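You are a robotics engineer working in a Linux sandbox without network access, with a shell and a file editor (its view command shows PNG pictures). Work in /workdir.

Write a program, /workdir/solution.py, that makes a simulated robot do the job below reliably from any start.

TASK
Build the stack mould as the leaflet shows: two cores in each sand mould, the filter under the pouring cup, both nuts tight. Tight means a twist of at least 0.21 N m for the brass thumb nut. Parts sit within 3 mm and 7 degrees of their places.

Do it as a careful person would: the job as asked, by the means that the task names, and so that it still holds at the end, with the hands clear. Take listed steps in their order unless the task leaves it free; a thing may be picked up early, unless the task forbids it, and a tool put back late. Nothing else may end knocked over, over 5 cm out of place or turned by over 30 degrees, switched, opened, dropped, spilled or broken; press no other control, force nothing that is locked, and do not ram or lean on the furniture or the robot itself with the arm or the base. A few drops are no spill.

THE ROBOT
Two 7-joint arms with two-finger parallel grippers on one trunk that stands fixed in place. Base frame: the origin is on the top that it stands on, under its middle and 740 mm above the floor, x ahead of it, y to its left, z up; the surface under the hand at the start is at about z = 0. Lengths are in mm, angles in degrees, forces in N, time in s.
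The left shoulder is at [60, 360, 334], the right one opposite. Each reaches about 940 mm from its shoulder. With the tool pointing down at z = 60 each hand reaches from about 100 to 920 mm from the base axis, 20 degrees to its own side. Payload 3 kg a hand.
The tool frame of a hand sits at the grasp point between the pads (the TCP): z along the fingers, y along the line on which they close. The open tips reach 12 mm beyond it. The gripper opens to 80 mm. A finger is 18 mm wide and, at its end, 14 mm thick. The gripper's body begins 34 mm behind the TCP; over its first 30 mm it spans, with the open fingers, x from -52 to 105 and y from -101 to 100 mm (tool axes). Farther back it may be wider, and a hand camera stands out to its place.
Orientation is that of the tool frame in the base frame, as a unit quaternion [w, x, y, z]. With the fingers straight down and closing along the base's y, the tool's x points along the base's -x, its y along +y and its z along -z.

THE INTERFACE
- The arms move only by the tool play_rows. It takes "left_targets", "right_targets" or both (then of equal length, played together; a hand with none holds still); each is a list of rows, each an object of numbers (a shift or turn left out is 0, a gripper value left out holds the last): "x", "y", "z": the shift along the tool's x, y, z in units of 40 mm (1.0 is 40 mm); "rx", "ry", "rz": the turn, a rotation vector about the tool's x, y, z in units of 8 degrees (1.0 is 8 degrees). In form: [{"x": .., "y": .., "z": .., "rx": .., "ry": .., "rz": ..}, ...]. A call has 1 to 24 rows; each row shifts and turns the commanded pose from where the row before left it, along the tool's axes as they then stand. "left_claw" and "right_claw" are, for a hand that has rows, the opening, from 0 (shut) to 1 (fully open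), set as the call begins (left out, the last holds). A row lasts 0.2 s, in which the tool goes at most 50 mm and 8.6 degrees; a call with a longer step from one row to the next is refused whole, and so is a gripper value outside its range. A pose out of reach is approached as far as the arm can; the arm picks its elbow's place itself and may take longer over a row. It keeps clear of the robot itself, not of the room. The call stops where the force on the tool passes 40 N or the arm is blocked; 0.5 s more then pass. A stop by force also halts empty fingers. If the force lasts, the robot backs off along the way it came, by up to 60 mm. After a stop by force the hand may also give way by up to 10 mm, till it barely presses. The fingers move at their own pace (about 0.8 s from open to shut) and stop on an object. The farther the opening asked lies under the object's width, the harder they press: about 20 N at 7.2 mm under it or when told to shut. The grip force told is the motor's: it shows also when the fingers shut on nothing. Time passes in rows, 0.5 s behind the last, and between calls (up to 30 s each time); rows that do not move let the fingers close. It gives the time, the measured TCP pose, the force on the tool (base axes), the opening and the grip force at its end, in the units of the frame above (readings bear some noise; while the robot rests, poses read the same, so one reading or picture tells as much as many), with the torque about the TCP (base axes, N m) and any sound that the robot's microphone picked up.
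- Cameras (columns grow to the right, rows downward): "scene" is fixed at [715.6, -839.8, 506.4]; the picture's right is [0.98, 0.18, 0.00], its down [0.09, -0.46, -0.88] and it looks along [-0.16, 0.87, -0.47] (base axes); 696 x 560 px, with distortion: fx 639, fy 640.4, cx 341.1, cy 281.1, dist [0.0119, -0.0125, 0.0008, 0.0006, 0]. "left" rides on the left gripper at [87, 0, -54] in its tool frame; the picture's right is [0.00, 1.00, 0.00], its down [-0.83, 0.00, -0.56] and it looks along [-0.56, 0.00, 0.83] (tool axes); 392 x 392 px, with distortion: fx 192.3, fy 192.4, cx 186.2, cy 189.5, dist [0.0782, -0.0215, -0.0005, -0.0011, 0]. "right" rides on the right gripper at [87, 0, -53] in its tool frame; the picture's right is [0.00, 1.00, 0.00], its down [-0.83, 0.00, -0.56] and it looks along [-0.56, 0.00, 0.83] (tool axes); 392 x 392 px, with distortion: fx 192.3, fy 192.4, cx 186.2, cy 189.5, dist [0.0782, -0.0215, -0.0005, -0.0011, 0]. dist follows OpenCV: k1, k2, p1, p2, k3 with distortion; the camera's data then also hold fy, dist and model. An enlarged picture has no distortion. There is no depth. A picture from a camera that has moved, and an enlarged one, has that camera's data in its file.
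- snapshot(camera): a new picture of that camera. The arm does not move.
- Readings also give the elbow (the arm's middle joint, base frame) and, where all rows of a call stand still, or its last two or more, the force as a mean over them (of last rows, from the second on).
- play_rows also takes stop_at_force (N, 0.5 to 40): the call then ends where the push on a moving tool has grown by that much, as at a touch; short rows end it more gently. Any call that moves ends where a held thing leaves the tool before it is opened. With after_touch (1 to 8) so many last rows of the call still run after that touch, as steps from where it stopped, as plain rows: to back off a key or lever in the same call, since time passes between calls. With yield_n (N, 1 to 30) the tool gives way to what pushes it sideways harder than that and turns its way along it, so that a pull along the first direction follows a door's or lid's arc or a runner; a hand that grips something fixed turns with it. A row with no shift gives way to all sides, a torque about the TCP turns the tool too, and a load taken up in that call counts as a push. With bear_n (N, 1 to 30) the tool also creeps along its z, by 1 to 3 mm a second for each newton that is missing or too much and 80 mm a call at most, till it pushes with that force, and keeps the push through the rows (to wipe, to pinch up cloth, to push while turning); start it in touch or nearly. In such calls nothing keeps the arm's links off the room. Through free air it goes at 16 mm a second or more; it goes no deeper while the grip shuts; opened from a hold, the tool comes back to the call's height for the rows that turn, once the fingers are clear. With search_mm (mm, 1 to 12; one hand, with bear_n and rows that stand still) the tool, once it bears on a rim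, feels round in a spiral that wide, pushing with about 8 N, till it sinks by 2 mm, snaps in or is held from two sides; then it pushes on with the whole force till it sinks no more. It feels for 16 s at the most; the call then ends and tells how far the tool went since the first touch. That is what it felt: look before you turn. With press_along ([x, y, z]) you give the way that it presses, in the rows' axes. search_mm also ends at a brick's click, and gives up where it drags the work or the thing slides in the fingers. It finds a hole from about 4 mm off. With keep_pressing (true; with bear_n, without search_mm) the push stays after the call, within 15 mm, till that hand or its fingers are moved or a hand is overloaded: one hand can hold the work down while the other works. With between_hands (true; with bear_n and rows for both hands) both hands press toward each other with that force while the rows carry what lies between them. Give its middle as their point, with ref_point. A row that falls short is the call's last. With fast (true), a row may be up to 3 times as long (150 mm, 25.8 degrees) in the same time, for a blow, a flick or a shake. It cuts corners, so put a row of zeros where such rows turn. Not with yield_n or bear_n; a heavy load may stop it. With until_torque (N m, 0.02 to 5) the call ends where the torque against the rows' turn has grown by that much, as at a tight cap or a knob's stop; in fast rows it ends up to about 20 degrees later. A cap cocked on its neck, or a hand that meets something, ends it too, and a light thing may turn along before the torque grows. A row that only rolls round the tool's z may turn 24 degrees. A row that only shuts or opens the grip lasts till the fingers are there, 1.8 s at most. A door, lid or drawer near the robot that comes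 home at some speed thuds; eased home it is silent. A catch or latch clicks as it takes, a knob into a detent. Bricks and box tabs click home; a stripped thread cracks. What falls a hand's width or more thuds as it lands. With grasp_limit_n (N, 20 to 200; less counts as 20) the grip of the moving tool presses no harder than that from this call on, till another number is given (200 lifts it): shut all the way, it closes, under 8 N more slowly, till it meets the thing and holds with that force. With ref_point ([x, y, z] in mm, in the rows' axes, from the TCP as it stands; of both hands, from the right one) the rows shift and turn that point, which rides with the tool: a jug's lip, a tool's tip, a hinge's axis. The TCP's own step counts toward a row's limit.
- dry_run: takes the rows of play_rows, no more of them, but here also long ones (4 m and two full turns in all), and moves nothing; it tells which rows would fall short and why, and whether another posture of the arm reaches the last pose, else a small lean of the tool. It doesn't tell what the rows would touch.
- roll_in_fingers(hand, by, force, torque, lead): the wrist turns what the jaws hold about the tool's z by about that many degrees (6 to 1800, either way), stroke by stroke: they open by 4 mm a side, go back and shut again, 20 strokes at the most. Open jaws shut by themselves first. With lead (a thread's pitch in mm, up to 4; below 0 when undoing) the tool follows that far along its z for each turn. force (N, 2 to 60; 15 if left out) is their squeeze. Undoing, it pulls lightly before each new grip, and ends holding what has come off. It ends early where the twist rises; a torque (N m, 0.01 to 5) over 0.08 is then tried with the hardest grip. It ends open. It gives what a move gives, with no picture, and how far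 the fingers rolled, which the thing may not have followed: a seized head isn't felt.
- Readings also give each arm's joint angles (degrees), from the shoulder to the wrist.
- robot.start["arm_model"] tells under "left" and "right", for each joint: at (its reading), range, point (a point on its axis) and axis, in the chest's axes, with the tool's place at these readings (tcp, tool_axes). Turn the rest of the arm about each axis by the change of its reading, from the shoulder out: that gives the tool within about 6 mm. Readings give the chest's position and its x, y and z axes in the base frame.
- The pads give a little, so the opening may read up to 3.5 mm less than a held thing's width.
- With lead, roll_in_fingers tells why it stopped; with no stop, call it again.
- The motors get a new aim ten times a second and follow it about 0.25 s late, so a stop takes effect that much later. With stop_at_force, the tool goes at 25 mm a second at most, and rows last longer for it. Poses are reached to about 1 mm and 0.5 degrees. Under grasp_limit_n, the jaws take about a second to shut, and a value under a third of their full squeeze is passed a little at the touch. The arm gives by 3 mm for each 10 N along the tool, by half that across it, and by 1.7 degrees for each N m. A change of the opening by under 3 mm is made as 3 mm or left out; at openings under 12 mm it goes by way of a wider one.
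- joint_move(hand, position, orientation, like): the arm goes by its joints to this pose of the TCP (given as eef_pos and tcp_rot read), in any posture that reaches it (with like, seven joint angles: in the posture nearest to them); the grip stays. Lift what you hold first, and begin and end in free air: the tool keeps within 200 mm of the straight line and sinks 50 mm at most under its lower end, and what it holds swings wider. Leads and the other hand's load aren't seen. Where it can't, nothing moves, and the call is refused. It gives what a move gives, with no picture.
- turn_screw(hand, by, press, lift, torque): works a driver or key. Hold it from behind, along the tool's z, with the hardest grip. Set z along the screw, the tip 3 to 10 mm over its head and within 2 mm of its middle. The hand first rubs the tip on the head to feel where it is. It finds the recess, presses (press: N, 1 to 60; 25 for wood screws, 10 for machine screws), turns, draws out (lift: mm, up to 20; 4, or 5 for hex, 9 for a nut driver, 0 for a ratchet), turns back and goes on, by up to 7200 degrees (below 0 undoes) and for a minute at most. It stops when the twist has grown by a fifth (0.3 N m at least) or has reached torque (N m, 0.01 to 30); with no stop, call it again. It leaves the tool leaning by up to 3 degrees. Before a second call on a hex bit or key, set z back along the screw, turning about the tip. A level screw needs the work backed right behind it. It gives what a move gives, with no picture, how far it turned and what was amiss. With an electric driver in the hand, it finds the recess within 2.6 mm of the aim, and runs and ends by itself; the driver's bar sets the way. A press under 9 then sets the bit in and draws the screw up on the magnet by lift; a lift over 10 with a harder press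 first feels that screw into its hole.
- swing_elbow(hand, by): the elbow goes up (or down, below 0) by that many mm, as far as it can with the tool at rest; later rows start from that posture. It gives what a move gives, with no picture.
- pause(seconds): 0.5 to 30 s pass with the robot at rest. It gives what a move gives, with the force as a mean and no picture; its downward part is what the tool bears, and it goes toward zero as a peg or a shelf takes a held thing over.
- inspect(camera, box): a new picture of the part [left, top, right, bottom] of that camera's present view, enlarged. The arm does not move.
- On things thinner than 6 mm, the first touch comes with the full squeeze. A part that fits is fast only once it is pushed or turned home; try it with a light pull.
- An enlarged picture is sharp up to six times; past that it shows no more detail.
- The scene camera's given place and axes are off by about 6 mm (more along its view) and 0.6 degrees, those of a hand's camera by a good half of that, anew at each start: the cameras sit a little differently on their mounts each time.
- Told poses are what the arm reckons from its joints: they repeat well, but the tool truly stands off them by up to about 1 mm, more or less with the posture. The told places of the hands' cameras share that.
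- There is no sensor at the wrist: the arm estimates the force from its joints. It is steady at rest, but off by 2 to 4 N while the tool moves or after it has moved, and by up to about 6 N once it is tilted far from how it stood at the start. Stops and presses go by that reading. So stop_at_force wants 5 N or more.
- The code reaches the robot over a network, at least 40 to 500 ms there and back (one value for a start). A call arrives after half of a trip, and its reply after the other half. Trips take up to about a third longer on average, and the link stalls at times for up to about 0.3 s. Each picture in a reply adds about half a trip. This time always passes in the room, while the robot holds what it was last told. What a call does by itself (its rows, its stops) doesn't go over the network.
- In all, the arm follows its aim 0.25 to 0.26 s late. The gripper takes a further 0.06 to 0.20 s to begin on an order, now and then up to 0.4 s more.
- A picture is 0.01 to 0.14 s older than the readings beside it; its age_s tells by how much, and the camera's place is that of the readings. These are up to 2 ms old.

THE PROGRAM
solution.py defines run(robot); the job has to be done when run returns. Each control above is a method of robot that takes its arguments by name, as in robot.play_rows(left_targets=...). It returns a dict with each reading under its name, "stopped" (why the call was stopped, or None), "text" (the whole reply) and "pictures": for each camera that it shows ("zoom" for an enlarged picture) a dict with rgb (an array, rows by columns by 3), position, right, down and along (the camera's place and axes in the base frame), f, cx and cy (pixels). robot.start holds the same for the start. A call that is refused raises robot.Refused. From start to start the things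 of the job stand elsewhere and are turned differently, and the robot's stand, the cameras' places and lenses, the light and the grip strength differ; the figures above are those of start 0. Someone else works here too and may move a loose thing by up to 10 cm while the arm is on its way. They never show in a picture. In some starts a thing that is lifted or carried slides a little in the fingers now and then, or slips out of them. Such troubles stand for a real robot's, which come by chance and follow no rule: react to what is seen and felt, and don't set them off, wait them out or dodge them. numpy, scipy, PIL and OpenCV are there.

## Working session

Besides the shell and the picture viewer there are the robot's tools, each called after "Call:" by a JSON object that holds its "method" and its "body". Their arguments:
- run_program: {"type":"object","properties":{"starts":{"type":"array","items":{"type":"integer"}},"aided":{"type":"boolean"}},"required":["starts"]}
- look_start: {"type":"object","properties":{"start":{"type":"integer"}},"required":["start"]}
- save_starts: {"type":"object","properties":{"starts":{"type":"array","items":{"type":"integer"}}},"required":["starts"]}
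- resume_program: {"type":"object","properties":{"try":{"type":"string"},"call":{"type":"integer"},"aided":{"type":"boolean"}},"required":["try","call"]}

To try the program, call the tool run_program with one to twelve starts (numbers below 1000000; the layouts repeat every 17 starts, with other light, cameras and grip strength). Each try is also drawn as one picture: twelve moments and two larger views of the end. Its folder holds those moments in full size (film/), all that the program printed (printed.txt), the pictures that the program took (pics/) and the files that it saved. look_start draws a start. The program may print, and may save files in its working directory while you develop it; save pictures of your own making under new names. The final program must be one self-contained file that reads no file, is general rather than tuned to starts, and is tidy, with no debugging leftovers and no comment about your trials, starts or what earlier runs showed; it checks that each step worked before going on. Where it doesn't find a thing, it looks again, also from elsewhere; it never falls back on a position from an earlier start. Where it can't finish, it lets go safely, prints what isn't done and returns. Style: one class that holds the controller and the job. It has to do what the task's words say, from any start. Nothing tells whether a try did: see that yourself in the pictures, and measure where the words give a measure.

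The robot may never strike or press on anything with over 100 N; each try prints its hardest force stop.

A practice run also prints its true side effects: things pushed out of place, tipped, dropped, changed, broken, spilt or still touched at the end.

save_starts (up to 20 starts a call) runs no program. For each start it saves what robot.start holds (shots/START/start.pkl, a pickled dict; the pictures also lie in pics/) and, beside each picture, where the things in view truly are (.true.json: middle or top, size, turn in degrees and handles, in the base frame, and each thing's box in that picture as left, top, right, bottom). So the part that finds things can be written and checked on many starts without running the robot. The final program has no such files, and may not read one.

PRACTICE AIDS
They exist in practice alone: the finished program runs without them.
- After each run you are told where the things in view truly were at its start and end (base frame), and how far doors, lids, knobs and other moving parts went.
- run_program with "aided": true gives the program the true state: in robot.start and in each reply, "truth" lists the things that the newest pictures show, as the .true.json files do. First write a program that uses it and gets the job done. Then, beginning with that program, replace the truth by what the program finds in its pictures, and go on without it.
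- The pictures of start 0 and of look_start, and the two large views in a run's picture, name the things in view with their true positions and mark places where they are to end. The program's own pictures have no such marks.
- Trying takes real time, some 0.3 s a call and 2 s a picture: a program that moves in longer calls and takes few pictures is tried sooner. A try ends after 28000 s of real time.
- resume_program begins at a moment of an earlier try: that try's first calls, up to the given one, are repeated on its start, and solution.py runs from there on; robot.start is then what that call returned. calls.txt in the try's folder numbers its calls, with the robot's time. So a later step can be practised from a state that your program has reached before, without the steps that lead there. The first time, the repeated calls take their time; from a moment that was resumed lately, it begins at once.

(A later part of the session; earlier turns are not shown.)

```bash
cd /workdir; cat src/e_plan.py
```

```text
# -------------------------------------------------------------------------------------------- planning

SIDE = {'right': -1, 'left': 1}
SHOULDER = {hand: np.array([60, 360 * side, 334]) for hand, side in SIDE.items()}
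UPPER_ARM, FOREARM, WRIST_BACK, WRIST_OFFSET, NEAREST = 327, 393, 207, 88, 215
BOWL = 62 * np.array([axes[:, 2] for axes in axis_turns() if axes[2, 2] < 0.01])
DOWN = frame(axes=np.diag([-1.0, 1, -1]))
MARGINS = (1, 3, 5, 7, 11, 17)

# How each kind is held: the width between the pads, their opening round it, and the squeeze. For long parts also
# where the wall of a hollow can be pinched, and how thick it is. For round parts how far down the finger tips may
# go in its place, the height of its waist, and how far it may lean and still settle upright.
GRIPS = {
    'mould': Record(width=58, opening=68, squeeze=200, hollow=37, wall=12.4),
    'cover': Record(width=56, opening=70, squeeze=200, hollow=0, wall=15.4),
    'plate': Record(width=56, opening=70, squeeze=200, hollow=0, wall=7.5),
    'core': Record(width=16, opening=28, squeeze=20, floor=15.5, waist=16, lean=20),
    'filter': Record(width=30, opening=43, squeeze=20, floor=8, waist=11, lean=35),
    'collar': Record(width=22, opening=34, squeeze=20, floor=2, waist=8, lean=35),
    'nut': Record(width=29, opening=42, squeeze=20, floor=3, waist=11, lean=30),
    'cup': Record(width=56, opening=70, squeeze=20, floor=38, waist=46, lean=15),
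}


@lru_cache
def hand_points(opening):
    """Points on the faces of the fingers and on those of the rest of the hand, in the tool frame."""
    solid, fingers, body = hand_shape(opening), [], []
    for box in solid.boxes:
        group, step = (fingers, 4) if box[5] > -30 else (body, 8)
        group += product(*[np.linspace(a, b, int((b - a) / step) + 2) for a, b in box.reshape(3, 2)])
    (_, z0, z1, radius, _), = solid.cones
    body += [(radius * np.cos(a), radius * np.sin(a), z) for a in np.radians(range(0, 360, 10)) for z in np.arange(z1, z0, -12)]
    return [np.float32(points[distance(solid, points) > -0.5]) for points in (np.array(fingers), np.array(body))]


def skin(kind):
    """Points all over a part, in its own frame."""
    hull = np.vstack(SHAPES[kind].hulls)
    return np.float32(list(product(*[np.linspace(a, b, int((b - a) / 15) + 2) for a, b in zip(hull.min(axis=0), hull.max(axis=0))])))


def yaw_of(hand, poses):
    """The tool's turn about the vertical, and how far that is from the middle of the wrist's range."""
    neutral = heading((poses[..., :3, 3] - SHOULDER[hand]).T) - 45 * SIDE[hand]
    twist = (heading(poses[..., :3, 1].T) - 90 - neutral + 180) % 360 - 180
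    return neutral + twist, twist


def arm_joints(hand, poses, swivel=0):
    """For tool poses, with the elbow up or swivelled from there: the elbow, the wrist, and the way from the tool's axis to the wrist."""
    along, shoulder, swivel = poses[:, :3, 2], SHOULDER[hand], np.radians(swivel)
    back, elbow = poses[:, :3, 3] - WRIST_BACK * along, shoulder + (0, 0, 200)
    wrist = back
    for _ in range(3):
        offset = unit(np.cross(along, np.cross(elbow - wrist, along)))
        wrist = back + WRIST_OFFSET * offset
        span, way = norm(wrist - shoulder, axis=1, keepdims=True), unit(wrist - shoulder)
        foot = np.clip((span ** 2 + UPPER_ARM ** 2 - FOREARM ** 2) / (2 * span), -UPPER_ARM, UPPER_ARM)
        up = unit((0, 0, 1) - way * way[:, 2:])
        elbow = shoulder + foot * way + np.sqrt(UPPER_ARM ** 2 - foot ** 2) * (np.cos(swivel) * up + np.sin(swivel) * np.cross(way, up))
    return elbow, wrist, offset


def forearm(hand, poses, swivel):
    """Points on the underside of the forearm, which bulges inward at the wrist, as the elbow swivels either way."""
    balls = []
    for angle in (-swivel, 0, swivel):
        elbow, wrist, offset = arm_joints(hand, poses, angle)
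        upward, inward = unit(elbow - wrist), -SIDE[hand] * np.cross(poses[:, :3, 2], offset)
        balls += [wrist - 25 * offset] + [wrist + a * upward + b * inward for a, b in ((0, 80), (70, 70), (140, 40), (210, 0))]
    return np.float32(np.concatenate([ball[:, None] + BOWL for ball in balls], axis=1))


def strain(hand, poses):
    """How hard each tool pose is for the arm (inf: too hard)."""
    elbow, wrist, offset = arm_joints(hand, poses)
    along, out = poses[:, :3, 2], wrist - SHOULDER[hand]
    roll = np.degrees(np.arctan2(-(offset * poses[:, :3, 1]).sum(axis=1), (offset * poses[:, :3, 0]).sum(axis=1)))
    twist = np.maximum(np.abs(yaw_of(hand, poses)[1]), np.abs((180 - roll + 45 * SIDE[hand]) % 360 - 180))
    askew = np.degrees(np.arccos(np.clip((np.cross(along, offset) * unit(np.cross(elbow - wrist, out))).sum(axis=1), -1, 1)))
    span, across = norm(out, axis=1), np.maximum(-poses[:, 1, 3] * SIDE[hand], 0)
    near = np.minimum(norm(out[:, :2], axis=1), norm(wrist[:, :2], axis=1) + 60)
    strains = (twist / 140) ** 4 + (askew / 60) ** 2 + np.exp((span - 705) / 12) + np.exp((255 - near) / 25) + (across / 120) ** 2
    return np.where((twist > 150) | (askew > 85) | (span > 714) | (near < NEAREST) | (across > 250), np.inf, strains)


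def clear_of_robot():
    """Map of the places that lie far enough from the trunk and the shoulders for a hand to get there."""
    cells = np.moveaxis(np.indices(MAP_SIZE), 0, 2) + MAP_CORNER
    return np.all([norm(cells - place[:2], axis=2) > 125 for place in (np.zeros(2), *SHOULDER.values())], axis=0)


def widened(heights):
    """A map of heights, widened by each of the MARGINS."""
    maps = [heights]
    for radius in np.diff([0, *MARGINS]):
        maps.append(cv2.dilate(maps[-1], disc(int(radius))))
    return maps[1:]


def lack(heights, poses, points):
    """How far each pose has to rise for its points to be over a map of heights."""
    points = points @ np.float32(poses[:, :3, :3].transpose(0, 2, 1)) + np.float32(poses[:, None, :3, 3])
    return (height_at(heights, points) - points[..., 2]).max(axis=1)


def lift_needed(hand, poses, opening, room, level, swivel=12):
    """How far each tool pose has to rise to keep the margin of a level; the fingers may come nearer."""
    (fingers, body), arm = hand_points(opening), forearm(hand, poses, swivel)
    rest = np.maximum(lack(room[level], poses, body), (height_at(room[max(level, 3)], arm) - arm[..., 2]).max(axis=1))
    return np.maximum(rest + MARGINS[level], lack(room[max(level - 1, 0)], poses, fingers) + 0.5)


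def cost(hand, poses, opening, room):
    """How bad each tool pose is, by the arm's strain, the hand's slant and the room round it; inf rules it out."""
    slant, roll = np.degrees(np.arccos(np.clip(-poses[:, 2, 2], -1, 1))), np.abs(poses[:, 2, 1])
    costs = np.where((slant < 56) & (roll < 0.35), strain(hand, poses) + (slant / 45) ** 2 + (roll / 0.2) ** 2, np.inf)
    live, margins = np.flatnonzero(np.isfinite(costs)), np.full(len(poses), 1e-9)
    for level in range(1, len(MARGINS)):
        if len(live):
            live = live[lift_needed(hand, poses[live], opening, room, level) <= 0]
            margins[live] = MARGINS[level]
    return np.where(margins > 1, costs + 12 / margins, np.inf)


def between(hand, start, goal, step, swing=8.0):
    """Tool poses from start to goal, at most step mm and swing degrees apart, turning the way the wrist allows."""
    yaws = [yaw_of(hand, pose)[0] for pose in (start, goal)]
    first, last = [(spin(-yaw) @ pose)[:3, :3] for yaw, pose in zip(yaws, (start, goal))]
    tip, shift = Rotation.from_matrix(last @ first.T).as_rotvec(), goal[:3, 3] - start[:3, 3]
    count = 1 + int(max(norm(shift) / step, norm(np.degrees(tip) + [0, 0, yaws[1] - yaws[0]]) / swing))
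    return [frame(start[:3, 3] + k * shift, spin(np.interp(k, (0, 1), yaws))[:3, :3] @ turn(k * tip) @ first)
            for k in np.arange(1, count + 1) / count]


def rows_through(poses):
    """The rows of play_rows that lead from the first pose through the others."""
    steps = [inv(a) @ b for a, b in zip(poses, poses[1:])]
    return [dict(zip(('x', 'y', 'z', 'rx', 'ry', 'rz'),
                     map(float, [*s[:3, 3] / 40, *np.degrees(Rotation.from_matrix(s[:3, :3]).as_rotvec()) / 8]))) for s in steps]


def pinch(height, tilt):
    """The tool's pose in a round part's frame, when the pads meet it at this height and lean by tilt."""
    return frame((0, 0, height)) @ pitch(tilt) @ DOWN @ frame((0, 0, -5))


def placing_grips(kind):
    """Tool poses in a part's frame with which it can be put in its place, each with a cost of its own."""
    if kind == 'mould':
        return [(frame((-8, 1.8 * side, 29.5)) @ rolled(-12 * side) @ DOWN, 0) for side in (-1, 1)]
    if kind in LONG:
        height, offsets = (20, (0, 20, -20)) if kind == 'cover' else (13.5, (0, 25, -25, 50, -50, 62, -62))
        return [(frame((x, 0, height + 0.12 * abs(tilt))) @ pitch(tilt) @ DOWN, abs(x) / 40 + abs(tilt) / 30)
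                for x, tilt in product(offsets, (-15, 0, 10, 20, 30))]
    tilts = np.radians([0] if kind == 'nut' else [-24, -16, -8, 0, 7, 14, 21, 28, 36, 45])
    return [(pinch(GRIPS[kind].floor + 7 * np.cos(a) + 9 * abs(np.sin(a)), np.degrees(a)), 0) for a in tilts]


def turned(pose, grip, kind):
    """The tool poses that a grip gives on a part, one for each way that the part can be turned and look the same."""
    return np.array([pose @ spin(yaw) @ grip for yaw in range(0, 360, 180 if kind in LONG else 6)])


def either_end(thing):
    """A part's pose and, if it may go either way up, the same pose reversed."""
    reverse = thing.pose @ frame((0, 0, HEIGHT[thing.kind])) @ pitch(180)
    return [thing.pose, reverse] if thing.kind in SYMMETRIC else [thing.pose]


def shunned(poses, tried):
    """Extra cost of tool poses for being like ones that were tried in vain."""
    return sum(3 * np.exp(-norm((poses - pose)[:, :3] * (2, 2, 2, 0.04), axis=(1, 2)) ** 2) for pose in tried)


def direct_plans(hand, thing, goal, room, goal_room, tried):
    """Ways to take a part straight to the goal, each with the part's pose and the tool's poses there and at the goal."""
    hold = GRIPS[thing.kind]
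    for pose, (grip, extra) in product(either_end(thing), placing_grips(thing.kind)):
        picks, places = turned(pose, grip, thing.kind), turned(goal, grip, thing.kind)
        costs = (cost(hand, picks, hold.opening, room) + shunned(picks, tried))[:, None] + extra
        if np.isfinite(costs).any():
            costs = costs + cost(hand, places, hold.opening, goal_room) + shunned(places, tried)
            costs += np.abs(yaw_of(hand, picks)[0][:, None] - yaw_of(hand, places)[0]) / 250
            for i, j in zip(*np.unravel_index(np.argsort(costs, axis=None)[:2], costs.shape)):
                if np.isfinite(costs[i, j]):
                    yield Record(cost=costs[i, j], hand=hand, pose=pose, pick=picks[i], place=places[j], final=True,
                                 width=hold.width, opening=hold.opening)


def sliding_plans(hand, thing, room, tried):
    """Ways to draw a long part, pinched by the wall of a hollow, to where there is room to grip it."""
    kind, hold, body = thing.kind, GRIPS[thing.kind], skin(thing.kind) * np.float32((0.97, 0.9, 1))
    ways = np.array(list(product(range(-60, 61, 30), range(-60, 61, 10), [0]))) @ thing.pose[:3, :3].T * (1, 1, 0)
    blocked = np.max([lack(room[0], np.array([frame(k * way) for way in ways]) @ thing.pose, body) for k in (0.33, 0.67, 1)], axis=0)
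    borne = height_at(room[0], middle(thing) + 1.3 * ways) >= height_at(room[0], middle(thing))
    ways = ways[(blocked < np.clip(lack(room[0], thing.pose[None], body)[0], 0, 40) + 3) & borne & (norm(ways, axis=1) > 1)]
    if not len(ways):
        return
    shifts = np.array([frame(way) for way in ways])
    later = np.min([cost(hand, shifts @ pick, hold.opening, room) + extra for grip, extra in placing_grips(kind)
                    for pick in turned(thing.pose, grip, kind)], axis=0) + norm(ways, axis=1) / 30
    for x, side, tilt in product({-hold.hollow, hold.hollow}, (-1, 1), (0, 12)):
        for pick in turned(thing.pose, frame((x, side * (28 - hold.wall / 2), HEIGHT[kind] + 8)) @ pitch(tilt) @ DOWN, kind):
            costs = cost(hand, np.r_[[pick], shifts @ pick], hold.wall + 12, room)
            costs = costs[0] + shunned(pick[None], tried) + costs[1:] + later
            if np.isfinite(costs.min()):
                yield Record(cost=costs.min(), hand=hand, pose=thing.pose, pick=pick, place=shifts[costs.argmin()] @ pick,
                             final=False, width=hold.wall, opening=hold.wall + 12)


def free_spots(hand, near, room, past):
    """Some flat, free places on the bench within easy reach, near a given one."""
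    low, high = cv2.erode(room[-1], np.ones((25, 25))), cv2.dilate(room[-1], np.ones((25, 25)))
    flat = (high == low) & (high <= BOARD_TOP) & (cv2.erode(room[0], np.ones((51, 51))) == high) & (past < -70)
    places = 40 * np.argwhere(flat[::40, ::40]) + MAP_CORNER
    out = norm(places - SHOULDER[hand][:2], axis=1)
    places = places[(out > 330) & (out < 680) & (places[:, 0] > 200) & (np.abs(places[:, 1] - SHOULDER[hand][1]) < 380)]
    places = places[np.argsort(norm(places - near[:2], axis=1))][:24:3]
    return np.c_[places, height_at(high, places)]


def resting_poses(hand, kind, grip, opening, places, room, tried):
    """The best tool pose to set down a round part held with a grip on one of the places, with its cost.

    The part is to settle upright; failing that, it is laid on its side, or else on its head, to be taken anew.
    """
    best, grip = (np.inf, None), spin(90 - heading(grip[:3, int(abs(grip[2, 1]) < 0.7)])) @ grip
    for tilt in [t for t in (0, 8, -8, 14, -14, 20, -20, 28, -28, 35, -35) if abs(t) <= GRIPS[kind].lean] + [90, -90, 105, -105, 180]:
        lying = raised(pitch(tilt), -underside(part(kind, pitch(tilt))))
        if (lying @ grip)[2, 2] < -0.55 and len(places):
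            lying = raised(lying, np.clip(lack(np.zeros(MAP_SIZE, np.uint8), (lying @ grip)[None], hand_points(0)[0])[0] + 1, 0, 3))
            poses = np.array([frame(place) @ spin(yaw) @ lying @ grip for place in places for yaw in range(0, 360, 30)])
            costs = cost(hand, poses, opening, room) + shunned(poses, tried) + min(2.5 * (tilt / GRIPS[kind].lean) ** 2, abs(tilt) / 6)
            best = min(best, (costs.min(), poses[costs.argmin()]), key=lambda option: option[0])
    return best


def staging_plans(hand, thing, room, past, tried):
    """Ways to move a round part that lies badly to a free place; one on its side may also be taken by its ends."""
    kind, hold, places = thing.kind, GRIPS[thing.kind], free_spots(hand, middle(thing), room, past)
    grips = [(pose, pinch(hold.waist, tilt) @ frame((x, 0, 0)), hold.width)
             for pose, x in product(either_end(thing), (0, -5, 5)) for tilt in range(-180, 180, 12 if x else 4)]
    grips += [(thing.pose, frame((0, 0, HEIGHT[kind] / 2)) @ rolled(side) @ frame((x, 0, -5)), HEIGHT[kind])
              for side, x in product((-90, 90), (-5, 0, 5))]
    for pose, grip, width in grips:
        picks, opening = turned(pose, grip, kind), hold.opening - hold.width + width
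        picks = picks[(picks[:, 2, 2] < -0.55) & (np.abs(picks[:, 2, 1]) < 0.35)]
        if len(picks):
            lifts = np.clip(lack(room[2], picks, hand_points(opening)[0]) + 1.2, 0, 6)
            picks[:, 2, 3] += lifts
            aside = abs((inv(grip) @ (0, 0, hold.waist, 1))[0])
            costs = cost(hand, picks, opening, room) + lifts / 8 + aside / 2.5 + shunned(picks, tried)
            if np.isfinite(costs.min()):
                pick = picks[costs.argmin()]
                extra, place = resting_poses(hand, kind, inv(pose) @ pick, opening, places, room, tried)
                if np.isfinite(extra):
                    yield Record(cost=costs.min() + extra, hand=hand, pose=pose, pick=pick, place=place, final=False,
                                 width=width, opening=opening)
```

```bash
cd /workdir; sed -n 1,400p src/f_job.py
```

```text
# ------------------------------------------------------------------------------------------------- job

def leaflet():
    """The steps in their order; the first nut is tightened once more after the second.

    Each has a kind of part, its place along the line of the rods, the height of its underside there, and the
    ledges: how far over that height the part can catch on something as it goes down.
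    """
    steps, z = [], BASE_TOP
    for _ in range(4):
        steps += [('mould', 0, z)] + [('core', x, z + HEIGHT['mould'] - SEAT_DEPTH) for x in SEATS]
        z += HEIGHT['mould']
    top = z + HEIGHT['cover']
    steps += [('cover', 0, z), ('filter', 0, top - RECESS_DEPTH), ('plate', 0, top)]
    steps += [('collar', x, top + HEIGHT['plate']) for x in RODS]
    steps += [('nut', x, top + HEIGHT['plate'] + HEIGHT['collar']) for x in (*RODS, RODS[0])] + [('cup', 0, top)]

    def ledges(kind, z):
        if kind in HOLDER:
            return [{'core': SEAT_DEPTH - 8, 'filter': RECESS_DEPTH, 'cup': HEIGHT['plate'] + 2}[kind]]
        cores = [HEIGHT['core'] - SEAT_DEPTH] if kind in ('mould', 'cover') and z > BASE_TOP else []
        return [ledge - z for ledge in (ROD_TOP, THREAD_FOOT) if ledge > z] + cores

    return [Record(kind=kind, x=x, z=z, ledges=ledges(kind, z)) for kind, x, z in steps]


STATIONS = {'right': ((230, -230), (540, -170)), 'left': ((420, 330), (630, 290))}
HOLDER = {'core': 'mould', 'filter': 'cover', 'cup': 'plate'}
NUT_PITCH, NUT_TORQUE, TRIES = 1.25, 0.34, 14


class Mishap(Exception):
    """A step went wrong in a way that another try may mend."""


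class StackMouldBuilder:
    """Drives the robot and builds the stack mould."""

    def __init__(self, robot):
        self.robot, self.reply = robot, robot.start
        self.correction, self.cast = {hand: np.eye(4) for hand in SIDE}, {}
        self.mount = {hand: inv(self.tool(hand)) @ told_camera(robot.start['pictures'][hand]) for hand in SIDE}
        self.wide = {hand: self.view_of(hand, robot.start['pictures'][hand]) for hand in SIDE}
        self.opening, self.aim = {hand: 80 for hand in SIDE}, {hand: self.tool(hand) for hand in SIDE}
        self.bench, self.past = np.zeros(MAP_SIZE, np.float32), None
        self.steps, self.stack, self.loose, self.tried, self.surveys = leaflet(), [], [], [], 0
        self.hand, self.held, self.origin, self.dropped, self.room = 'right', None, None, None, widened(self.bench)

    # Moving

    def tool(self, hand=None):
        hand = hand or self.hand
        w, x, y, z = self.reply[f'{hand}_tcp_rot']
        return frame(self.reply[f'{hand}_eef_pos'], Rotation.from_quat([x, y, z, w]).as_matrix())

    def width(self):
        return self.reply[f'{self.hand}_grip_width']

    def at(self, pose, reach=8, angle=5):
        """Whether the tool is within so many mm and degrees of a pose."""
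        off = inv(pose) @ self.tool()
        return norm(off[:3, 3]) < reach and Rotation.from_matrix(off[:3, :3]).magnitude() < np.radians(angle)

    def play(self, poses, **options):
        """Leads the tool through poses as far as it gets; tells whether it was stopped by a touch that the options ask for."""
        for leg in (poses[k:k + 24] for k in range(0, len(poses), 24)):
            rows = rows_through([halfway(self.aim[self.hand], self.tool()), *leg])
            self.reply = self.robot.play_rows(**{f'{self.hand}_targets': rows,
                                                 f'{self.hand}_claw': 0 if self.held else self.opening[self.hand] / 80}, **options)
            short = self.reply['stopped'] or not self.at(leg[-1])
            self.aim[self.hand] = self.tool() if short else leg[-1]
            if self.held and self.width() < self.held.width - 5:
                self.dropped, self.held = part(self.held.kind, self.tool() @ self.held.pose), None
                raise Mishap(f'the {self.dropped.kind} is not in the fingers')
            if self.reply['stopped'] and not options:
                raise Mishap(self.reply['stopped'])
            if short:
                break
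        return bool(self.reply['stopped'])

    def move(self, goal, step=25, rest=0, **options):
        return self.play(between(self.hand, self.tool(), goal, step) + [goal] * rest, **options)

    def lower(self, goal, step=2.5, force=7):
        """Feels its way to the goal; tells whether it touched something."""
        return self.move(goal, step, stop_at_force=force)

    def stir(self, start, depth, radius):
        """Sinks from start in small circles, so that a hole finds its way past a step; tells whether it was stopped."""
        turns = np.arange(1, 25) * 2 * np.pi / 5
        return self.play([frame((radius * np.cos(a), radius * np.sin(a), -depth * a / turns[-1])) @ start for a in turns], stop_at_force=9)

    def route(self, goal):
        """Tool poses that lead over all that stands on the way, to the goal or above it; a small part is carried low."""
        hand, start, opening = self.hand, self.tool(), self.opening[self.hand]
        way = np.array([start, *between(hand, start, goal, 36)])
        if self.held and self.held.kind not in LONG:
            way[:-1, 2, 3] = np.minimum(way[:-1, 2, 3], start[2, 3] + 15)
        out = (arm_joints(hand, way)[1] - SHOULDER[hand])[1:-1, :2]
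        way[1:-1, :2, 3] += unit(out) * np.maximum(NEAREST + 25 - norm(out, axis=1, keepdims=True), 0)
        lifts = lift_needed(hand, way, opening, self.room, len(MARGINS) - 1, 35)
        lifts = np.maximum(lifts, lack(self.room[-1], way, hand_points(opening)[0]) + 15)
        if self.held:
            lifts = np.maximum(lifts, lack(self.room[-1], way, carry(self.held.pose, skin(self.held.kind))) + 15)
        if lifts.max() > 0 or self.held:
            heights, k = ndimage.maximum_filter1d(way[:, 2, 3] + np.maximum(lifts + 5, 0), 3), np.arange(len(way))
            way[:, 2, 3] = (heights - 30 * np.abs(k - k[:, None])).max(axis=1)
        return [*between(hand, start, way[0], 30), *[p for a, b in zip(way, way[1:]) for p in between(hand, a, b, 47, 8.2)], way[-1]]

    def unwind(self, goal):
        """Takes the arm by its joints into its plain posture, high up and pointing toward the goal."""
        bearing = heading(goal[:3, 3] - SHOULDER[self.hand])
        pose = frame(SHOULDER[self.hand]) @ spin(bearing) @ frame((560, 0, 30)) @ DOWN
        self.play(self.route(pose))
        x, y, z, w = Rotation.from_matrix(pose[:3, :3]).as_quat()
        self.reply = self.robot.joint_move(hand=self.hand, position=pose[:3, 3].tolist(), orientation=[w, x, y, z],
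                                           like=[float(-SIDE[self.hand] * bearing), 0, 0, 112, 0, 68, 0])
        self.aim[self.hand] = self.tool()

    def travel(self, goal, opening=None):
        """Takes the working hand to the goal through free air, and lets it come to rest with its elbow up."""
        self.opening[self.hand] = opening or self.opening[self.hand]
        way = self.route(goal)
        self.play(way)
        joints = np.abs(self.reply[f'{self.hand}_joint angles'])
        if not self.at(way[-1]) or (not self.held and (joints[2] > 100 or joints[4] > 130)):
            self.unwind(goal)
            self.play(self.route(goal))
        sag = arm_joints(self.hand, self.tool()[None])[0][0, 2] - self.reply[f'{self.hand}_elbow'][2]
        if sag > 18:
            self.reply = self.robot.swing_elbow(hand=self.hand, by=float(sag))
        if norm((self.tool() - goal)[:2, 3]) > 8:
            raise Mishap('the arm does not get there')
        if not self.at(goal, 2, 2):
            self.move(goal, 15, 1)

    def use(self, hand):
        """Makes a hand the working one; the other one waits at its own side."""
        if hand != self.hand:
            self.park()
        self.hand = hand

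    def park(self):
        self.update_room()
        self.travel(frame((400, 470 * SIDE[self.hand], 330)) @ DOWN)

    def reachable(self, poses):
        """Whether the working arm can go through these tool poses."""
        poses = [self.tool(), *poses]
        way = [pose for a, b in zip(poses, poses[1:]) for pose in between(self.hand, a, b, 1000, 100)]
        try:
            return 'every row is in reach' in self.robot.dry_run(**{f'{self.hand}_targets': rows_through(poses[:1] + way)})['text']
        except self.robot.Refused:
            return False

    def update_room(self, without=None):
        self.room = widened(draw_heights(self.bench, self.others(without)))

    def others(self, thing):
        return [t for t in self.stack + self.loose if t is not thing]

    def ground(self):
        """Map of the height of what a round part can stand on."""
        return draw_heights(self.bench * (self.bench < PILE_TOP), [t for t in self.stack + self.loose if t.kind in LONG])

    def forget(self, thing):
        self.stack, self.loose = [[t for t in things if t is not thing] for things in (self.stack, self.loose)]

    # Looking

    def view_of(self, hand, picture):
        tool = frame(self.tool(hand)[:3, 3], (told_camera(picture) @ inv(self.mount[hand]))[:3, :3])
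        view = Record(image=cv2.GaussianBlur(np.float32(picture['rgb']), (0, 0), 0.9), f=picture['f'], tool=tool,
                      centre=np.array([picture['cx'], picture['cy']]), mount=self.mount[hand], correction=self.correction[hand],
                      gripper=Record(solid=hand_shape(self.reply[f'{hand}_grip_width']), pose=tool), screens=[])
        if hand in self.cast:
            view.labels = label(view, self.cast[hand])
        return view

    def zoom(self, centre, half):
        """An enlarged view of a square of the working hand's picture."""
        size = len(self.wide[self.hand].image) - 1
        half = np.clip(half, size / 12, size / 2)
        centre = np.clip(centre, half, size - half)
        box = [float(v) for v in (*centre - half, *centre + half)]
        view = self.view_of(self.hand, self.robot.inspect(camera=self.hand, box=box)['pictures']['zoom'])
        if self.held:
            view.screens = [part(self.held.kind, view.tool @ self.held.pose)]
        return view

    def look(self, points, border=12):
        """A view of some points with a border of so many mm round them."""
        wide = Record(**{**vars(self.wide[self.hand]), 'tool': self.tool()})
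        pixels, depth = project(wide, points)
        pixels = np.clip(pixels, 0, len(wide.image))
        return self.zoom((pixels.min(axis=0) + pixels.max(axis=0)) / 2,
                         np.ptp(pixels, axis=0).max() / 2 + border * wide.f / np.median(depth) + 4)

    def viewpoints(self, point, away, count, variety):
        """Tool poses from which the camera sees a point from well-spread directions.

        With a variety above 0 the hand is also turned differently for each; below 0 it is turned little.
        """
        mount, poses, rays = self.mount[self.hand], [], []
        neutral = yaw_of(self.hand, frame(point))
        for twist, tilt, slant, bearing in product(range(-120, 121, 40), (5, 25, 45), (8, 38), range(0, 360, 45)):
            axes, ray = spin(neutral[0] - neutral[1] + twist) @ pitch(tilt) @ DOWN, (spin(bearing) @ pitch(slant))[:3, 2]
            sight = -ray @ (axes @ mount)[:3, :3]
            line = point + np.arange(20, away, 4)[:, None] * ray
            if abs(sight[0]) < 0.6 * sight[2] and -0.7 * sight[2] < sight[1] < 0.25 * sight[2] \
                    and (height_at(self.room[2], line) < line[:, 2]).all():
                poses.append(frame(point + away * ray - (axes @ mount)[:3, 3]) @ axes)
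                rays.append(ray)
        poses, rays = np.reshape(poses, (-1, 4, 4)), np.reshape(rays, (-1, 3))
        costs = cost(self.hand, poses, 80, self.room)

        def unlike(pose):
            return np.degrees(Rotation.from_matrix(poses[:, :3, :3] @ pose[:3, :3].T).magnitude())

        chosen, spread = [], rays[:, 2] * -30 + min(variety, 0) * unlike(self.tool())
        while len(chosen) < count and np.isfinite(costs).any():
            best = np.argmax(spread - 5 * costs)
            costs[best] = np.inf
            if self.reachable([poses[best]]):
                apart = np.degrees(np.arccos(np.clip(rays @ rays[best], -1, 1))) + variety * unlike(poses[best])
                spread = np.minimum(spread, apart) if chosen else apart
                chosen.append(poses[best])
        return sorted(chosen, key=lambda pose: yaw_of(self.hand, pose)[0]) if variety > 0 else chosen

    def views_round(self, thing, count=3, variety=-0.2):
        """Close views of a thing from several sides, by the nearer hand."""
        point, views = middle(thing), []
        self.use('left' if point[1] > 60 else 'right')
        self.update_room(thing)
        poses = self.viewpoints(point, 215 if thing.kind in LONG else 170, count, variety)
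        self.update_room()
        for pose in poses:
            self.travel(pose, 80)
            views.append(self.look(corners(thing), 10 if thing.kind in LONG else 25))
        return views

    def study(self, thing):
        """Measures a thing from close by, whichever way it lies; tells whether it is there."""
        views, others = self.views_round(thing), self.others(thing)
        if len(views) < 2:
            return False
        for _ in range(2):
            place = middle(thing)
            found = locate(thing, views, others) if thing.kind in LONG else \
                identify(alike(thing.kind), place, views, self.ground(), others, 0.75)
            vars(thing).update(vars(found), studied=True)
            if norm(middle(thing) - place) < 4:
                break
        return thing.score > 0.47

    def calibrate(self, hand):
        """Finds how a hand's camera sits on its mount, from views all round a mould, if possible one that lies flat."""
        slabs = [t for t in self.loose if t.kind in ('mould', 'cover') and (middle(t)[1] > 60) == (hand == 'left')]
        slabs.sort(key=lambda t: norm(middle(t)[:2] - (500, 280 * SIDE[hand])) + 150 * (t.kind == 'cover') + 30 * lean(t.pose))
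        for slab in slabs:
            views, others = self.views_round(slab, 4, 1), self.others(slab)
            fit(slab, views, (3, 3, 5, 5, 5, 5), 13, others, calibrate=True)
            level = height_at(self.bench, middle(slab))
            flat = lean(slab.pose) < 2 and abs(slab.pose[2, 3] - level) < 8
            if flat:
                slab.pose[2, 3] = level
            if len(views) > 2 and (flat or slab is slabs[-1]) \
                    and fit(slab, views, (3, 3, 3, 3, 3, 0.03 if flat else 3), 9, others, calibrate=True).min() > 0.45:
                return
            self.correction[hand][:] = np.eye(4)
        raise Mishap(f'the {hand} camera does not measure a mould')

    def overview(self, hand):
        """Views of a hand's side of the bench from high up, from new places each time."""
        self.use(hand)
        stations, axes = [], pitch(19) @ DOWN
        shift = min(self.surveys, 1) * 60 * np.array([np.cos(2.4 * self.surveys), np.sin(2.4 * self.surveys)])
        for place in STATIONS[hand]:
            camera = (place[0] + min(shift[0], 0), place[1] + shift[1], 520)
            self.travel(frame(camera - (axes @ self.mount[hand])[:3, 3]) @ axes, 80)
            size = len(self.wide[hand].image)
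            stations.append([self.zoom(size * np.array(spot), 0.174 * size) for spot in product((0, 0.5, 1), (0, 0.48))])
        if hand not in self.cast:
            self.cast[hand] = colour_cast(sum(stations, []))
        for view in sum(stations, []):
            view.labels = label(view, self.cast[hand])
        return stations

    def missing(self):
        """The kinds of which fewer are known, and well seen, than the leaflet needs."""
        need = [kind for kind, _, _ in {(step.kind, step.x, step.z) for step in leaflet()}]
        have = [t.kind for t in self.stack] + [t.kind for t in self.loose if t.studied or sure(t)]
        return [kind for kind in GRIPS if have.count(kind) < need.count(kind)]

    def shift_stack(self, thing, pose):
        """Gives one thing of the stack a new pose; the others go along."""
        shift = pose @ inv(thing.pose)
        for other in self.stack:
            other.pose = shift @ other.pose

    def find_base(self, stations, zone):
        """Looks for the base where it was last seen, then round that place and all over."""
        def tried(pose):
            base = part('base', pose)
            load = [part(t.kind, pose @ inv(self.stack[0].pose) @ t.pose) for t in self.stack[1:]]
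            views = showing(base, sum(stations, []))
            fit(base, views, (0, 0, 5, 8, 8, 0), 9, load)
            base.score, base.level = np.mean(sorted(fit(base, views, (0, 0, 3, 4, 4, 0), 4, load))[-2:] or 0), 0
            return base

        found = [tried(t.pose) for t in self.stack[:1]]
        if not found or found[0].score < 0.45:
            poses = [t.pose for views in stations for t in long_sightings(['base'], views, zone, [])]
            if len(self.stack) > 1:
                poses = [frame((x, y, 0)) @ self.stack[0].pose for x, y in product(range(-36, 37, 18), repeat=2)]
            found += map(tried, poses)
        base = max(found, key=lambda t: t.score + 0.05 * (t is found[0]), default=None)
        if base is None or base.score < 0.25:
            raise Mishap('the base is not found')
        self.stack = self.stack or [base]
        self.shift_stack(self.stack[0], base.pose)

    def take_stock(self, things, before):
        """Adds things to the loose parts. Doubtful ones, and those seen only before, are studied if their kind is short."""
        for k, thing in enumerate(things):
            same = [t for t in before if t.studied and t.kind in alike(thing.kind) and norm(middle(t) - middle(thing)) < 8]
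            things[k] = same[0] if same and not sure(thing) else thing
        doubtful = sorted((t for t in things if not t.studied and not sure(t)), key=lambda t: -t.score)
        self.loose += things
        for thing in doubtful + [t for t in before if vacant(t, self.stack + self.loose)]:
            self.forget(thing)
            if set(alike(thing.kind)) & set(self.missing()):
                self.loose.append(thing)
                if not self.study(thing) or not vacant(thing, self.others(thing)):
                    self.forget(thing)

    def survey(self):
        """Finds all parts that are not yet in their places, and the first time what else stands on the bench."""
        stations = self.overview(self.hand) + self.overview('left' if self.hand == 'right' else 'right')
        self.surveys += 1
        if self.past is None:
            past = past_table(stations)
            self.stack, zone = [], (past < 12) & clear_of_robot()
            self.find_base(stations, zone)
            self.loose = [t for t in find_long_parts(stations, zone, self.stack) if t.score > 0.4]
            self.bench = bench_heights(stations, past, self.stack + self.loose)
            for hand in sorted(SIDE, key=lambda hand: hand != self.hand):
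                self.calibrate(hand)
            self.past, self.loose = past_table(stations), []
        zone = (self.past < 12) & clear_of_robot()
        self.find_base(stations, zone)
        slabs = find_long_parts(stations, zone, self.stack)
        plain = [t for t in slabs if t.score > 0.4]
        if len(self.stack) == 1 and not self.tried:
            self.bench = bench_heights(stations, self.past, self.stack + plain)
        before, self.loose = self.loose, plain
        rounds = find_round_parts(stations, zone & (self.bench < 50), BOARD_TOP, self.ground(), self.stack + plain)
        self.loose = []
        self.take_stock(slabs + rounds, before)
        hosts = [t for t in self.stack if t.kind in LONG]
        for host in [t for t in self.loose if t.kind in LONG] + hosts[:1] + hosts[1:][-1:]:
            if set(self.missing()) - set(LONG):
                floor = BASE_TOP if host.kind == 'base' else middle(host)[2] + HEIGHT[host.kind] / 2
                self.take_stock(find_round_parts(stations, footprint([host]), floor, self.ground(), self.stack + self.loose), [])
        self.update_room()

    # Picking

    def plans(self, thing, goal, direct):
        """Ways to bring a thing straight to the goal, or else ways to make it lie better."""
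        self.update_room(thing)
        there = widened(draw_heights(self.bench, self.loose)) if thing.kind == 'mould' else self.room
        for hand in SIDE:
            if direct:
                yield from direct_plans(hand, thing, goal, self.room, there, self.tried)
            elif thing.kind in LONG:
                yield from sliding_plans(hand, thing, self.room, self.tried)
            else:
                yield from staging_plans(hand, thing, self.room, self.past, self.tried)

    def plan(self, step):
        """The best way that the arms can go for a step; a part that lies on top of another is taken first."""
        goal = self.goal(step)
        things = sorted((t for t in self.loose if t.kind == step.kind), key=lambda t: norm(middle(t) - goal[:3, 3]))
        on_top = [t for t in things if middle(t)[2] > BOARD_TOP + HEIGHT[t.kind] / 2 + 9
                  or height_at(footprint(self.stack), carry(t.pose, skin(t.kind))).any()]
        for group, direct in product((on_top, things), (True, False)):
            for thing in group:
                for plan in sorted(self.plans(thing, goal, direct), key=lambda plan: plan.cost)[:12]:
                    above = [raised(pose, max(240 - pose[2, 3], 50)) for pose in (plan.pick, plan.place)]
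                    self.use(plan.hand)
                    if self.reachable([above[0], plan.pick, above[0], above[1], plan.place]):
                        thing.pose, plan.thing = plan.pose, thing
                        return plan
        raise Mishap(f'no {step.kind} is found that can be gripped')

    def confirm(self, thing, views):
        """Measures a thing anew where it is believed to be; tells whether it is there and lies as believed."""
```

```bash
cd /workdir; sed -n 400,760p src/f_job.py
```

```text
        """Measures a thing anew where it is believed to be; tells whether it is there and lies as believed."""
        found, others = part(thing.kind, thing.pose), self.others(thing)
        if thing.kind in LONG:
            found.score = np.mean(fit(found, views, (3, 3, 3, 4, 4, 2), 5, others))
        elif abs(thing.pose[2, 2]) > 0.9999:
            found = recognise(thing.kind, middle(thing), views, underside(thing), others)
        else:
            found.score = np.mean(fit(found, views, (3, 3, 3, 2, 2, 1), 2.5, others))
        if found.score < 0.45 or found.pose[:3, 2] @ thing.pose[:3, 2] < 0.9:
            return False
        thing.pose = found.pose if thing.kind in LONG else frame(found.pose[:3, 3], turned_to(thing.pose, found.pose[:3, 2]))
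        return True

    def reach_for(self, plan):
        """Brings the open fingers round the plan's thing, measuring it on the way down; tells whether it was there.

        A thing that is hidden from above is taken where it was just seen from the sides.
        """
        thing, grip, views = plan.thing, inv(plan.thing.pose) @ plan.pick, []
        clear = corners(thing)[:, 2].max() - carry(plan.pick, hand_points(plan.opening)[0])[:, 2].min() + 8
        self.update_room()
        self.travel(raised(plan.pick, clear + 45), plan.opening)
        for height in (clear, 0.6 * clear):
            view = self.look(corners(thing), 15)
            if in_sight(thing, view, self.others(thing)) and self.confirm(thing, views + [view]):
                views.append(view)
            elif not views and not thing.hidden:
                return False
            if self.lower(raised(thing.pose @ grip, height), 5):
                raise Mishap(f'something is in the way over the {thing.kind}')
        plan.pick = thing.pose @ grip
        if self.lower(plan.pick, 3) and self.tool()[2, 3] > plan.pick[2, 3] + 2.5:
            raise Mishap(f'something is in the way beside the {thing.kind}')
        return True

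    def grasp(self, plan):
        """Closes the fingers on the plan's thing."""
        thing = plan.thing
        self.forget(thing)
        self.update_room()
        self.held = part(thing.kind, inv(plan.pick) @ thing.pose)
        self.held.width, self.held.opening = plan.width, plan.opening
        if not height_at(footprint(self.stack), middle(thing)):
            self.origin = thing.pose
        self.play([self.tool()], grasp_limit_n=GRIPS[thing.kind].squeeze)
        if self.width() > plan.width + 2.5:
            self.release()
            raise Mishap(f'the {thing.kind} sits wrongly in the fingers')
        self.held.pose[[0, 2], 3] = (inv(self.tool()) @ thing.pose)[[0, 2], 3]

    def measure_held(self, view, guided=False):
        """Finds how the held part sits in the fingers; returns the angle by which it has turned there.

        Of a part that the rods guide, only a turn between the pads and a slide along them count.
        """
        seen = Record(**{**vars(view), 'tool': np.eye(4), 'screens': [], 'gripper': Record(solid=view.gripper.solid, pose=np.eye(4))})
        held, long = self.held, self.held.kind in LONG
        tries = [part(held.kind, held.pose)]
        near = [part(t.kind, inv(view.tool) @ t.pose) for t in self.stack if t.kind in ('base', HOLDER.get(held.kind))]
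        tries[0].score = fit(tries[0], [seen], (2, 4, 1, 2, 1, 2) if long else (0.5, 3, 0.5, 1.2, 0.3, 1.2), 4, near)[0]
        if tries[0].score < 0.6:
            for tilt, slide in product((-20, -13, -6, 0, 6, 13, 20), (0, 5)):
                tries.append(part(held.kind, frame((0, 0, slide + 5)) @ pitch(tilt) @ frame((0, 0, -5)) @ held.pose))
                tries[-1].score = fit(tries[-1], [seen], (1 + 3 * long, 5, 1, 4, 0.6 + long, 4), 5, near)[0] - 0.08
        best = max(tries, key=lambda t: t.score)
        if best.score < 0.35:
            raise Mishap(f'the {held.kind} is not seen in the fingers')
        if guided:
            tip = Rotation.from_matrix(best.pose[:3, :3] @ held.pose[:3, :3].T).as_rotvec() * (0, 1, 0)
            best.pose = frame(np.where((1, 0, 1), best.pose[:3, 3], held.pose[:3, 3]), turn(tip) @ held.pose[:3, :3])
        change, held.pose = np.degrees(np.arccos(np.clip(best.pose[:3, 2] @ held.pose[:3, 2], -1, 1))), best.pose
        return change

    def held_corners(self):
        return carry(self.tool(), corners(self.held))

    def release(self):
        """Opens the fingers and draws the hand up; returns the part as it was left."""
        thing, self.opening[self.hand], self.held = part(self.held.kind, self.tool() @ self.held.pose), self.held.opening, None
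        self.play([self.tool()])
        self.move(raised(self.tool(), 35), 12, 1)
        return thing

    def set_down(self, place):
        """Puts the held part on the bench, about where a tool pose leaves it."""
        self.travel(raised(place, 30))
        kind, before = self.held.kind, self.held.pose
        try:
            self.measure_held(self.look(self.held_corners()))
        except Mishap:
            self.held.pose = before
        ground = height_at(self.bench, carry(place, middle(self.held)))
        gap = 0 if kind in LONG else underside(part(kind, place @ self.held.pose)) - ground
        if not self.lower(raised(place, 5 - gap), 5):
            self.lower(raised(place, -1.5 - gap), 1.5, 5)
        thing = self.release()
        if kind not in LONG and lean(thing.pose) < 60:
            thing.pose = frame((*middle(thing)[:2], ground))
        self.loose.append(thing)
        self.update_room()

    def put_back(self):
        """Frees the hand: a long part goes back to its place on the bench, a round one to a free place."""
        held, place = self.held, None
        if held.kind not in LONG:
            places = free_spots(self.hand, self.tool()[:3, 3], self.room, self.past)
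            place = resting_poses(self.hand, held.kind, inv(held.pose), held.opening, places, self.room, self.tried)[1]
        if place is None:
            places = turned(self.origin, inv(held.pose), held.kind)
            place = places[cost(self.hand, places, held.opening, self.room).clip(max=99).argmin()]
        self.tried += [place] * (held.kind not in LONG)
        self.set_down(place)

    def slide(self, plan):
        """Draws the held long part along the bench as far as the plan says, and leaves it there."""
        self.move(frame(plan.place[:3, 3] - plan.pick[:3, 3] + (0, 0, 1)) @ self.tool(), 4, stop_at_force=12)
        self.loose.append(self.release())

    # Placing

    def holder(self, step):
        """The part that a step's part is set into, or else the base."""
        return [t for t in self.stack if t.kind == HOLDER.get(step.kind, 'base')][-1]

    def goal(self, step):
        holder = self.holder(step).pose
        return frame((*carry(holder, (step.x, 0, 0))[:2], holder[2, 3] + step.z - self.holder(step).level)) @ spin(heading(holder[:3, 0]))

    def aimed(self, step, place):
        """The tool pose, turned about like place, that brings the held part to the step's goal."""
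        goal, held = self.goal(step), self.held
        if held.kind in LONG:
            return min((goal @ spin(yaw) @ inv(held.pose) for yaw in (0, 180)), key=lambda p: norm(p[:3, :3] - place[:3, :3]))
        upright = frame(axes=turned_to(place @ held.pose, (0, 0, 1))) @ inv(held.pose) if lean(place @ held.pose) > 3 else place
        return frame(goal[:3, 3] - (upright @ held.pose)[:3, 3]) @ upright

    def marks(self, step):
        """Points on what a step's part is to be set on."""
        if step.kind in HOLDER:
            return corners(self.holder(step))
        return carry(self.stack[0].pose, [(x, 0, z) for x in ([step.x] if step.x else RODS) for z in (ROD_TOP - 20, ROD_TOP)])

    def measure_holder(self, step, views):
        """Measures anew what a step's part is to be set on, seeking it where it was and close by."""
        holder = self.holder(step)
        kind, others = 'tips' if holder.kind == 'base' else holder.kind, [t for t in self.stack[1:] if t is not holder]
        slack = (0, 0, 0, 4, 4, 1.5) if kind == 'tips' and step.x else (0, 0, 2, 4, 4, 1.5)
        tries = [part(kind, frame((x, y, holder.level - holder.pose[2, 3])) @ holder.pose) for x, y in product((0, -4, 4), repeat=2)]
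        for found in tries:
            found.score = fit(found, views, slack, 5, others).max() - 0.05 * (found is not tries[0])
        found = max(tries, key=lambda t: t.score)
        if found.score < 0.45:
            raise Mishap(f'the {holder.kind} is not where it was')
        self.shift_stack(holder, found.pose)

    def sight_rods(self, step, plan):
        """Measures the rods with the empty hand turned as it will be for the step, so that its errors cancel."""
        self.update_room()
        self.travel(raised(plan.place, ROD_TOP + 80 - plan.place[2, 3]), plan.opening)
        views = [self.look(self.marks(step))]
        self.measure_holder(step, views)
        self.move(raised(self.tool(), -50), 20, 1)
        self.measure_holder(step, views + [self.look(self.marks(step))])

    def hover(self, step, place):
        """Brings the held part just over its first ledge, measuring it and its goal; tells whether its grip will do."""
        entry = step.ledges[0]
        if step.kind in HOLDER:
            over = lift_needed(self.hand, self.aimed(step, place)[None], self.opening[self.hand], self.room, len(MARGINS) - 1)[0]
            self.travel(raised(self.aimed(step, place), max(over + 5, entry + 50)))
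            self.measure_holder(step, [self.look(self.marks(step))])
            self.move(raised(self.aimed(step, place), max(over + 5, entry + 50)))
            self.move(raised(self.aimed(step, place), entry + 16), 12, 1)
        else:
            self.travel(raised(self.aimed(step, place), entry + 22))
        view = self.look(np.vstack([self.held_corners(), self.marks(step)]) if step.kind not in LONG else self.held_corners())
        self.measure_held(view)
        if step.kind not in LONG:
            self.measure_holder(step, [view])
        target = self.aimed(step, place)
        points = carry(target, np.vstack(hand_points(self.width())))
        if min(distance(t.solid, carry(inv(t.pose), points)).min() for t in self.stack) < (1 if step.kind == 'mould' else 0.3):
            return False
        self.move(raised(target, entry + 8), 4)
        return True

    def height(self, step):
        """How far the held part is over its goal."""
        return (self.tool() @ self.held.pose)[2, 3] - self.goal(step)[2, 3]

    def ease(self, step, place, height):
        """Sets the held part straight where it is, then draws it up to a height over its goal."""
        target = self.aimed(step, place)
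        self.move(raised(target, self.height(step) + 1.5), 1, 1)
        if self.lower(raised(target, max(height, self.height(step))), 4, 12):
            raise Mishap(f'the {step.kind} is stuck')

    def search(self, step):
        """Lets the held part feel round for its rod and slide down it; where it does, the aim is set right by that."""
        before = self.height(step)
        self.reply = self.robot.play_rows(**{f'{self.hand}_targets': [{}] * 2}, bear_n=5, search_mm=3, press_along=(-self.tool()[2, :3]).tolist())
        self.aim[self.hand] = self.tool()
        if self.height(step) < before - 3:
            off = (self.goal(step) - self.tool() @ self.held.pose)[:3, 3] * (1, 1, 0)
            self.held.pose[:3, 3] += off @ self.tool()[:3, :3]

    def pass_ledge(self, step, place, ledge, radius):
        """One go at taking the held part down past a ledge, straight or stirred; it is eased back if that fails."""
        target, past = self.aimed(step, place), max(ledge - 4.5, 2.2)
        if self.height(step) < past:
            return True
        depth, force = (10, 12) if step.kind == 'filter' else (7, 6)
        if not self.lower(raised(target, ledge + 3.5), 8, 10) and not (radius and self.stir(raised(target, ledge + 3), 6, radius)):
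            self.lower(raised(target, ledge - depth), 1.8, force)
        if step.kind in ('collar', 'nut') and past < self.height(step) < ledge + 3:
            self.search(step)
        passed = self.height(step) < past
        if step.kind in LONG or not passed:
            passed &= self.measure_held(self.look(self.held_corners()), step.kind in LONG) < 1.5
        if not passed:
            self.ease(step, place, ledge + 3.5)
        return passed

    def insert(self, step, place):
        """Lowers the held part into its place, a nut onto its thread; tells whether it got there, else lifts it clear again."""
        if not self.hover(step, place):
            return False
        if all(any(self.pass_ledge(step, place, ledge, radius) for radius in (0, 1, 1.5, 2)) for ledge in step.ledges):
            target = self.aimed(step, place)
            if step.kind == 'nut':
                self.lower(target, 1.5, 5)
                self.reply = self.robot.play_rows(**{f'{self.hand}_targets': [{'rz': 2}] * 4}, bear_n=4)
                return True
            for _ in range(3):
                if self.height(step) > 6:
                    self.lower(raised(target, 4), 8, 10)
            if step.ledges[-1] > 7:
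                self.lower(raised(target, -2.5), 1.5, 6)
            if self.height(step) < 2.2:
                return True
        self.ease(step, place, step.ledges[0] + 16)
        return False

    def roll(self, by, torque=NUT_TORQUE):
        """Turns the nut between the fingers along its thread; tells whether the twist reached the torque."""
        self.reply = self.robot.roll_in_fingers(hand=self.hand, by=by, lead=float(np.sign(by)) * NUT_PITCH, force=20, torque=torque)
        self.aim[self.hand] = self.tool()
        return 'rose to the torque' in (self.reply['stopped'] or '')

    def screw_down(self, step, nut):
        """Turns the nut between the fingers down its rod, backing it off where it binds; tells whether it is tight in its place."""
        gap, torque, self.held = nut.pose[2, 3] - self.goal(step)[2, 3], NUT_TORQUE, None
        seat = self.tool()[2, 3] - gap
        for _ in range(8):
            tight = self.roll(int(np.clip(400 + 300 * gap, 400, 1800)), torque)
            gap = self.tool()[2, 3] - seat
            if gap < (3.5 if tight else -4):
                break
            if tight:
                self.roll(-200)
            elif gap < -1:
                torque = max(torque - 0.04, NUT_TORQUE - 0.08)
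        self.play([self.tool()])
        self.move(raised(self.tool(), 35), 12, 1)
        return self.seated(step, nut) and tight

    def tighten(self, step, nut):
        """Goes to a nut that is on its rod already and screws it down."""
        self.update_room(nut)
        plans = [plan for hand in SIDE for plan in direct_plans(hand, nut, nut.pose, self.room, self.room, self.tried)]
        if not plans:
            raise Mishap('the nut cannot be gripped')
        plan = min(plans, key=lambda plan: plan.cost)
        self.use(plan.hand)
        self.tried, plan.thing = self.tried + [plan.pick], nut
        if not self.reach_for(plan):
            raise Mishap('the nut is not where it was')
        self.forget(nut)
        return self.screw_down(step, nut)

    def seated(self, step, thing):
        """Whether a part is seen in its place; then it joins the stack, else the loose parts if it is seen at all."""
        goal = self.goal(step)
        thing.pose = goal if thing.kind not in LONG else min((goal @ spin(yaw) for yaw in (0, 180)), key=lambda p: norm(p - thing.pose))
        if fit(thing, [self.look(corners(thing))], (1, 1, 1, 1, 1, 1), 2.5, self.stack)[0] < 0.5 and not self.study(thing):
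            raise Mishap(f'the {step.kind} is not in its place')
        there = thing.kind == step.kind and norm(middle(thing) - carry(goal, (0, 0, HEIGHT[step.kind] / 2))) < 2.5 \
            and min(lean(thing.pose), 180 - lean(thing.pose) if step.kind in SYMMETRIC else 180) < 5
        if there:
            thing.pose, thing.level = frame(middle(thing) - (0, 0, HEIGHT[step.kind] / 2)) @ spin(heading(thing.pose[:3, 0])), step.z
        self.loose = [t for t in self.loose if vacant(t, [thing])]
        (self.stack if there else self.loose).append(thing)
        self.update_room()
        return there

    def attempt(self, step):
        """One go at a step; tells whether its part is in its place after it."""
        dropped, self.dropped = self.dropped, None
        if dropped and norm((middle(dropped) - self.goal(step)[:3, 3])[:2]) < 40:
            return self.seated(step, dropped)
        for nut in self.stack + self.loose:
            if step.kind == nut.kind == 'nut' and norm((middle(nut) - self.goal(step)[:3, 3])[:2]) < 4 and lean(nut.pose) < 8:
                return self.tighten(step, nut)
        plan = self.plan(step)
        self.tried += [plan.pick, plan.place]
        if plan.final and step.kind not in HOLDER:
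            self.sight_rods(step, plan)
        if not self.reach_for(plan):
            believed = corners(plan.thing)
            if not self.study(plan.thing):
                raise Mishap(f'the {step.kind} is not where it was')
            plan.thing.hidden = norm(corners(plan.thing)[:, None] - believed, axis=2).min(axis=1).max() < 3
            return False
        self.grasp(plan)
        if not plan.final and step.kind in LONG:
            self.slide(plan)
            return False
        self.move(raised(self.tool(), 16), 8)
        if not plan.final:
            self.set_down(plan.place)
            return False
        if not any(self.insert(step, plan.place) for _ in range(2)):
            self.put_back()
            return False
        if step.kind == 'nut':
            return self.screw_down(step, part('nut', self.tool() @ self.held.pose))
        return self.seated(step, self.release())

    def recover(self):
        """Draws the working hand up and frees it."""
        self.play([self.tool()])
        self.lower(raised(self.tool(), np.clip(300 - self.tool()[2, 3], 0, 40)), 5, 15)
        if self.held:
            self.put_back()

    def build(self):
        """Does the steps in their order; after a mishap it frees the hand, looks round again and goes on."""
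        tries, lost, parked = 0, True, False
        while not parked and tries < TRIES + 3:
            tries += 1
            try:
                if lost:
                    self.recover()
                if not self.steps or tries > TRIES:
                    self.park()
                    parked = True
                    continue
                if lost:
                    self.survey()
                    lost = False
                if self.attempt(self.steps[0]):
                    self.steps, self.tried, tries = self.steps[1:], [], 0
            except (Mishap, self.robot.Refused, ValueError) as mishap:
                print(f'Trying again: {mishap}')
                lost = True
        print('Not done: ' + ', '.join(step.kind for step in self.steps) if self.steps else 'The stack mould is built.')


def run(robot):
    StackMouldBuilder(robot).build()
```

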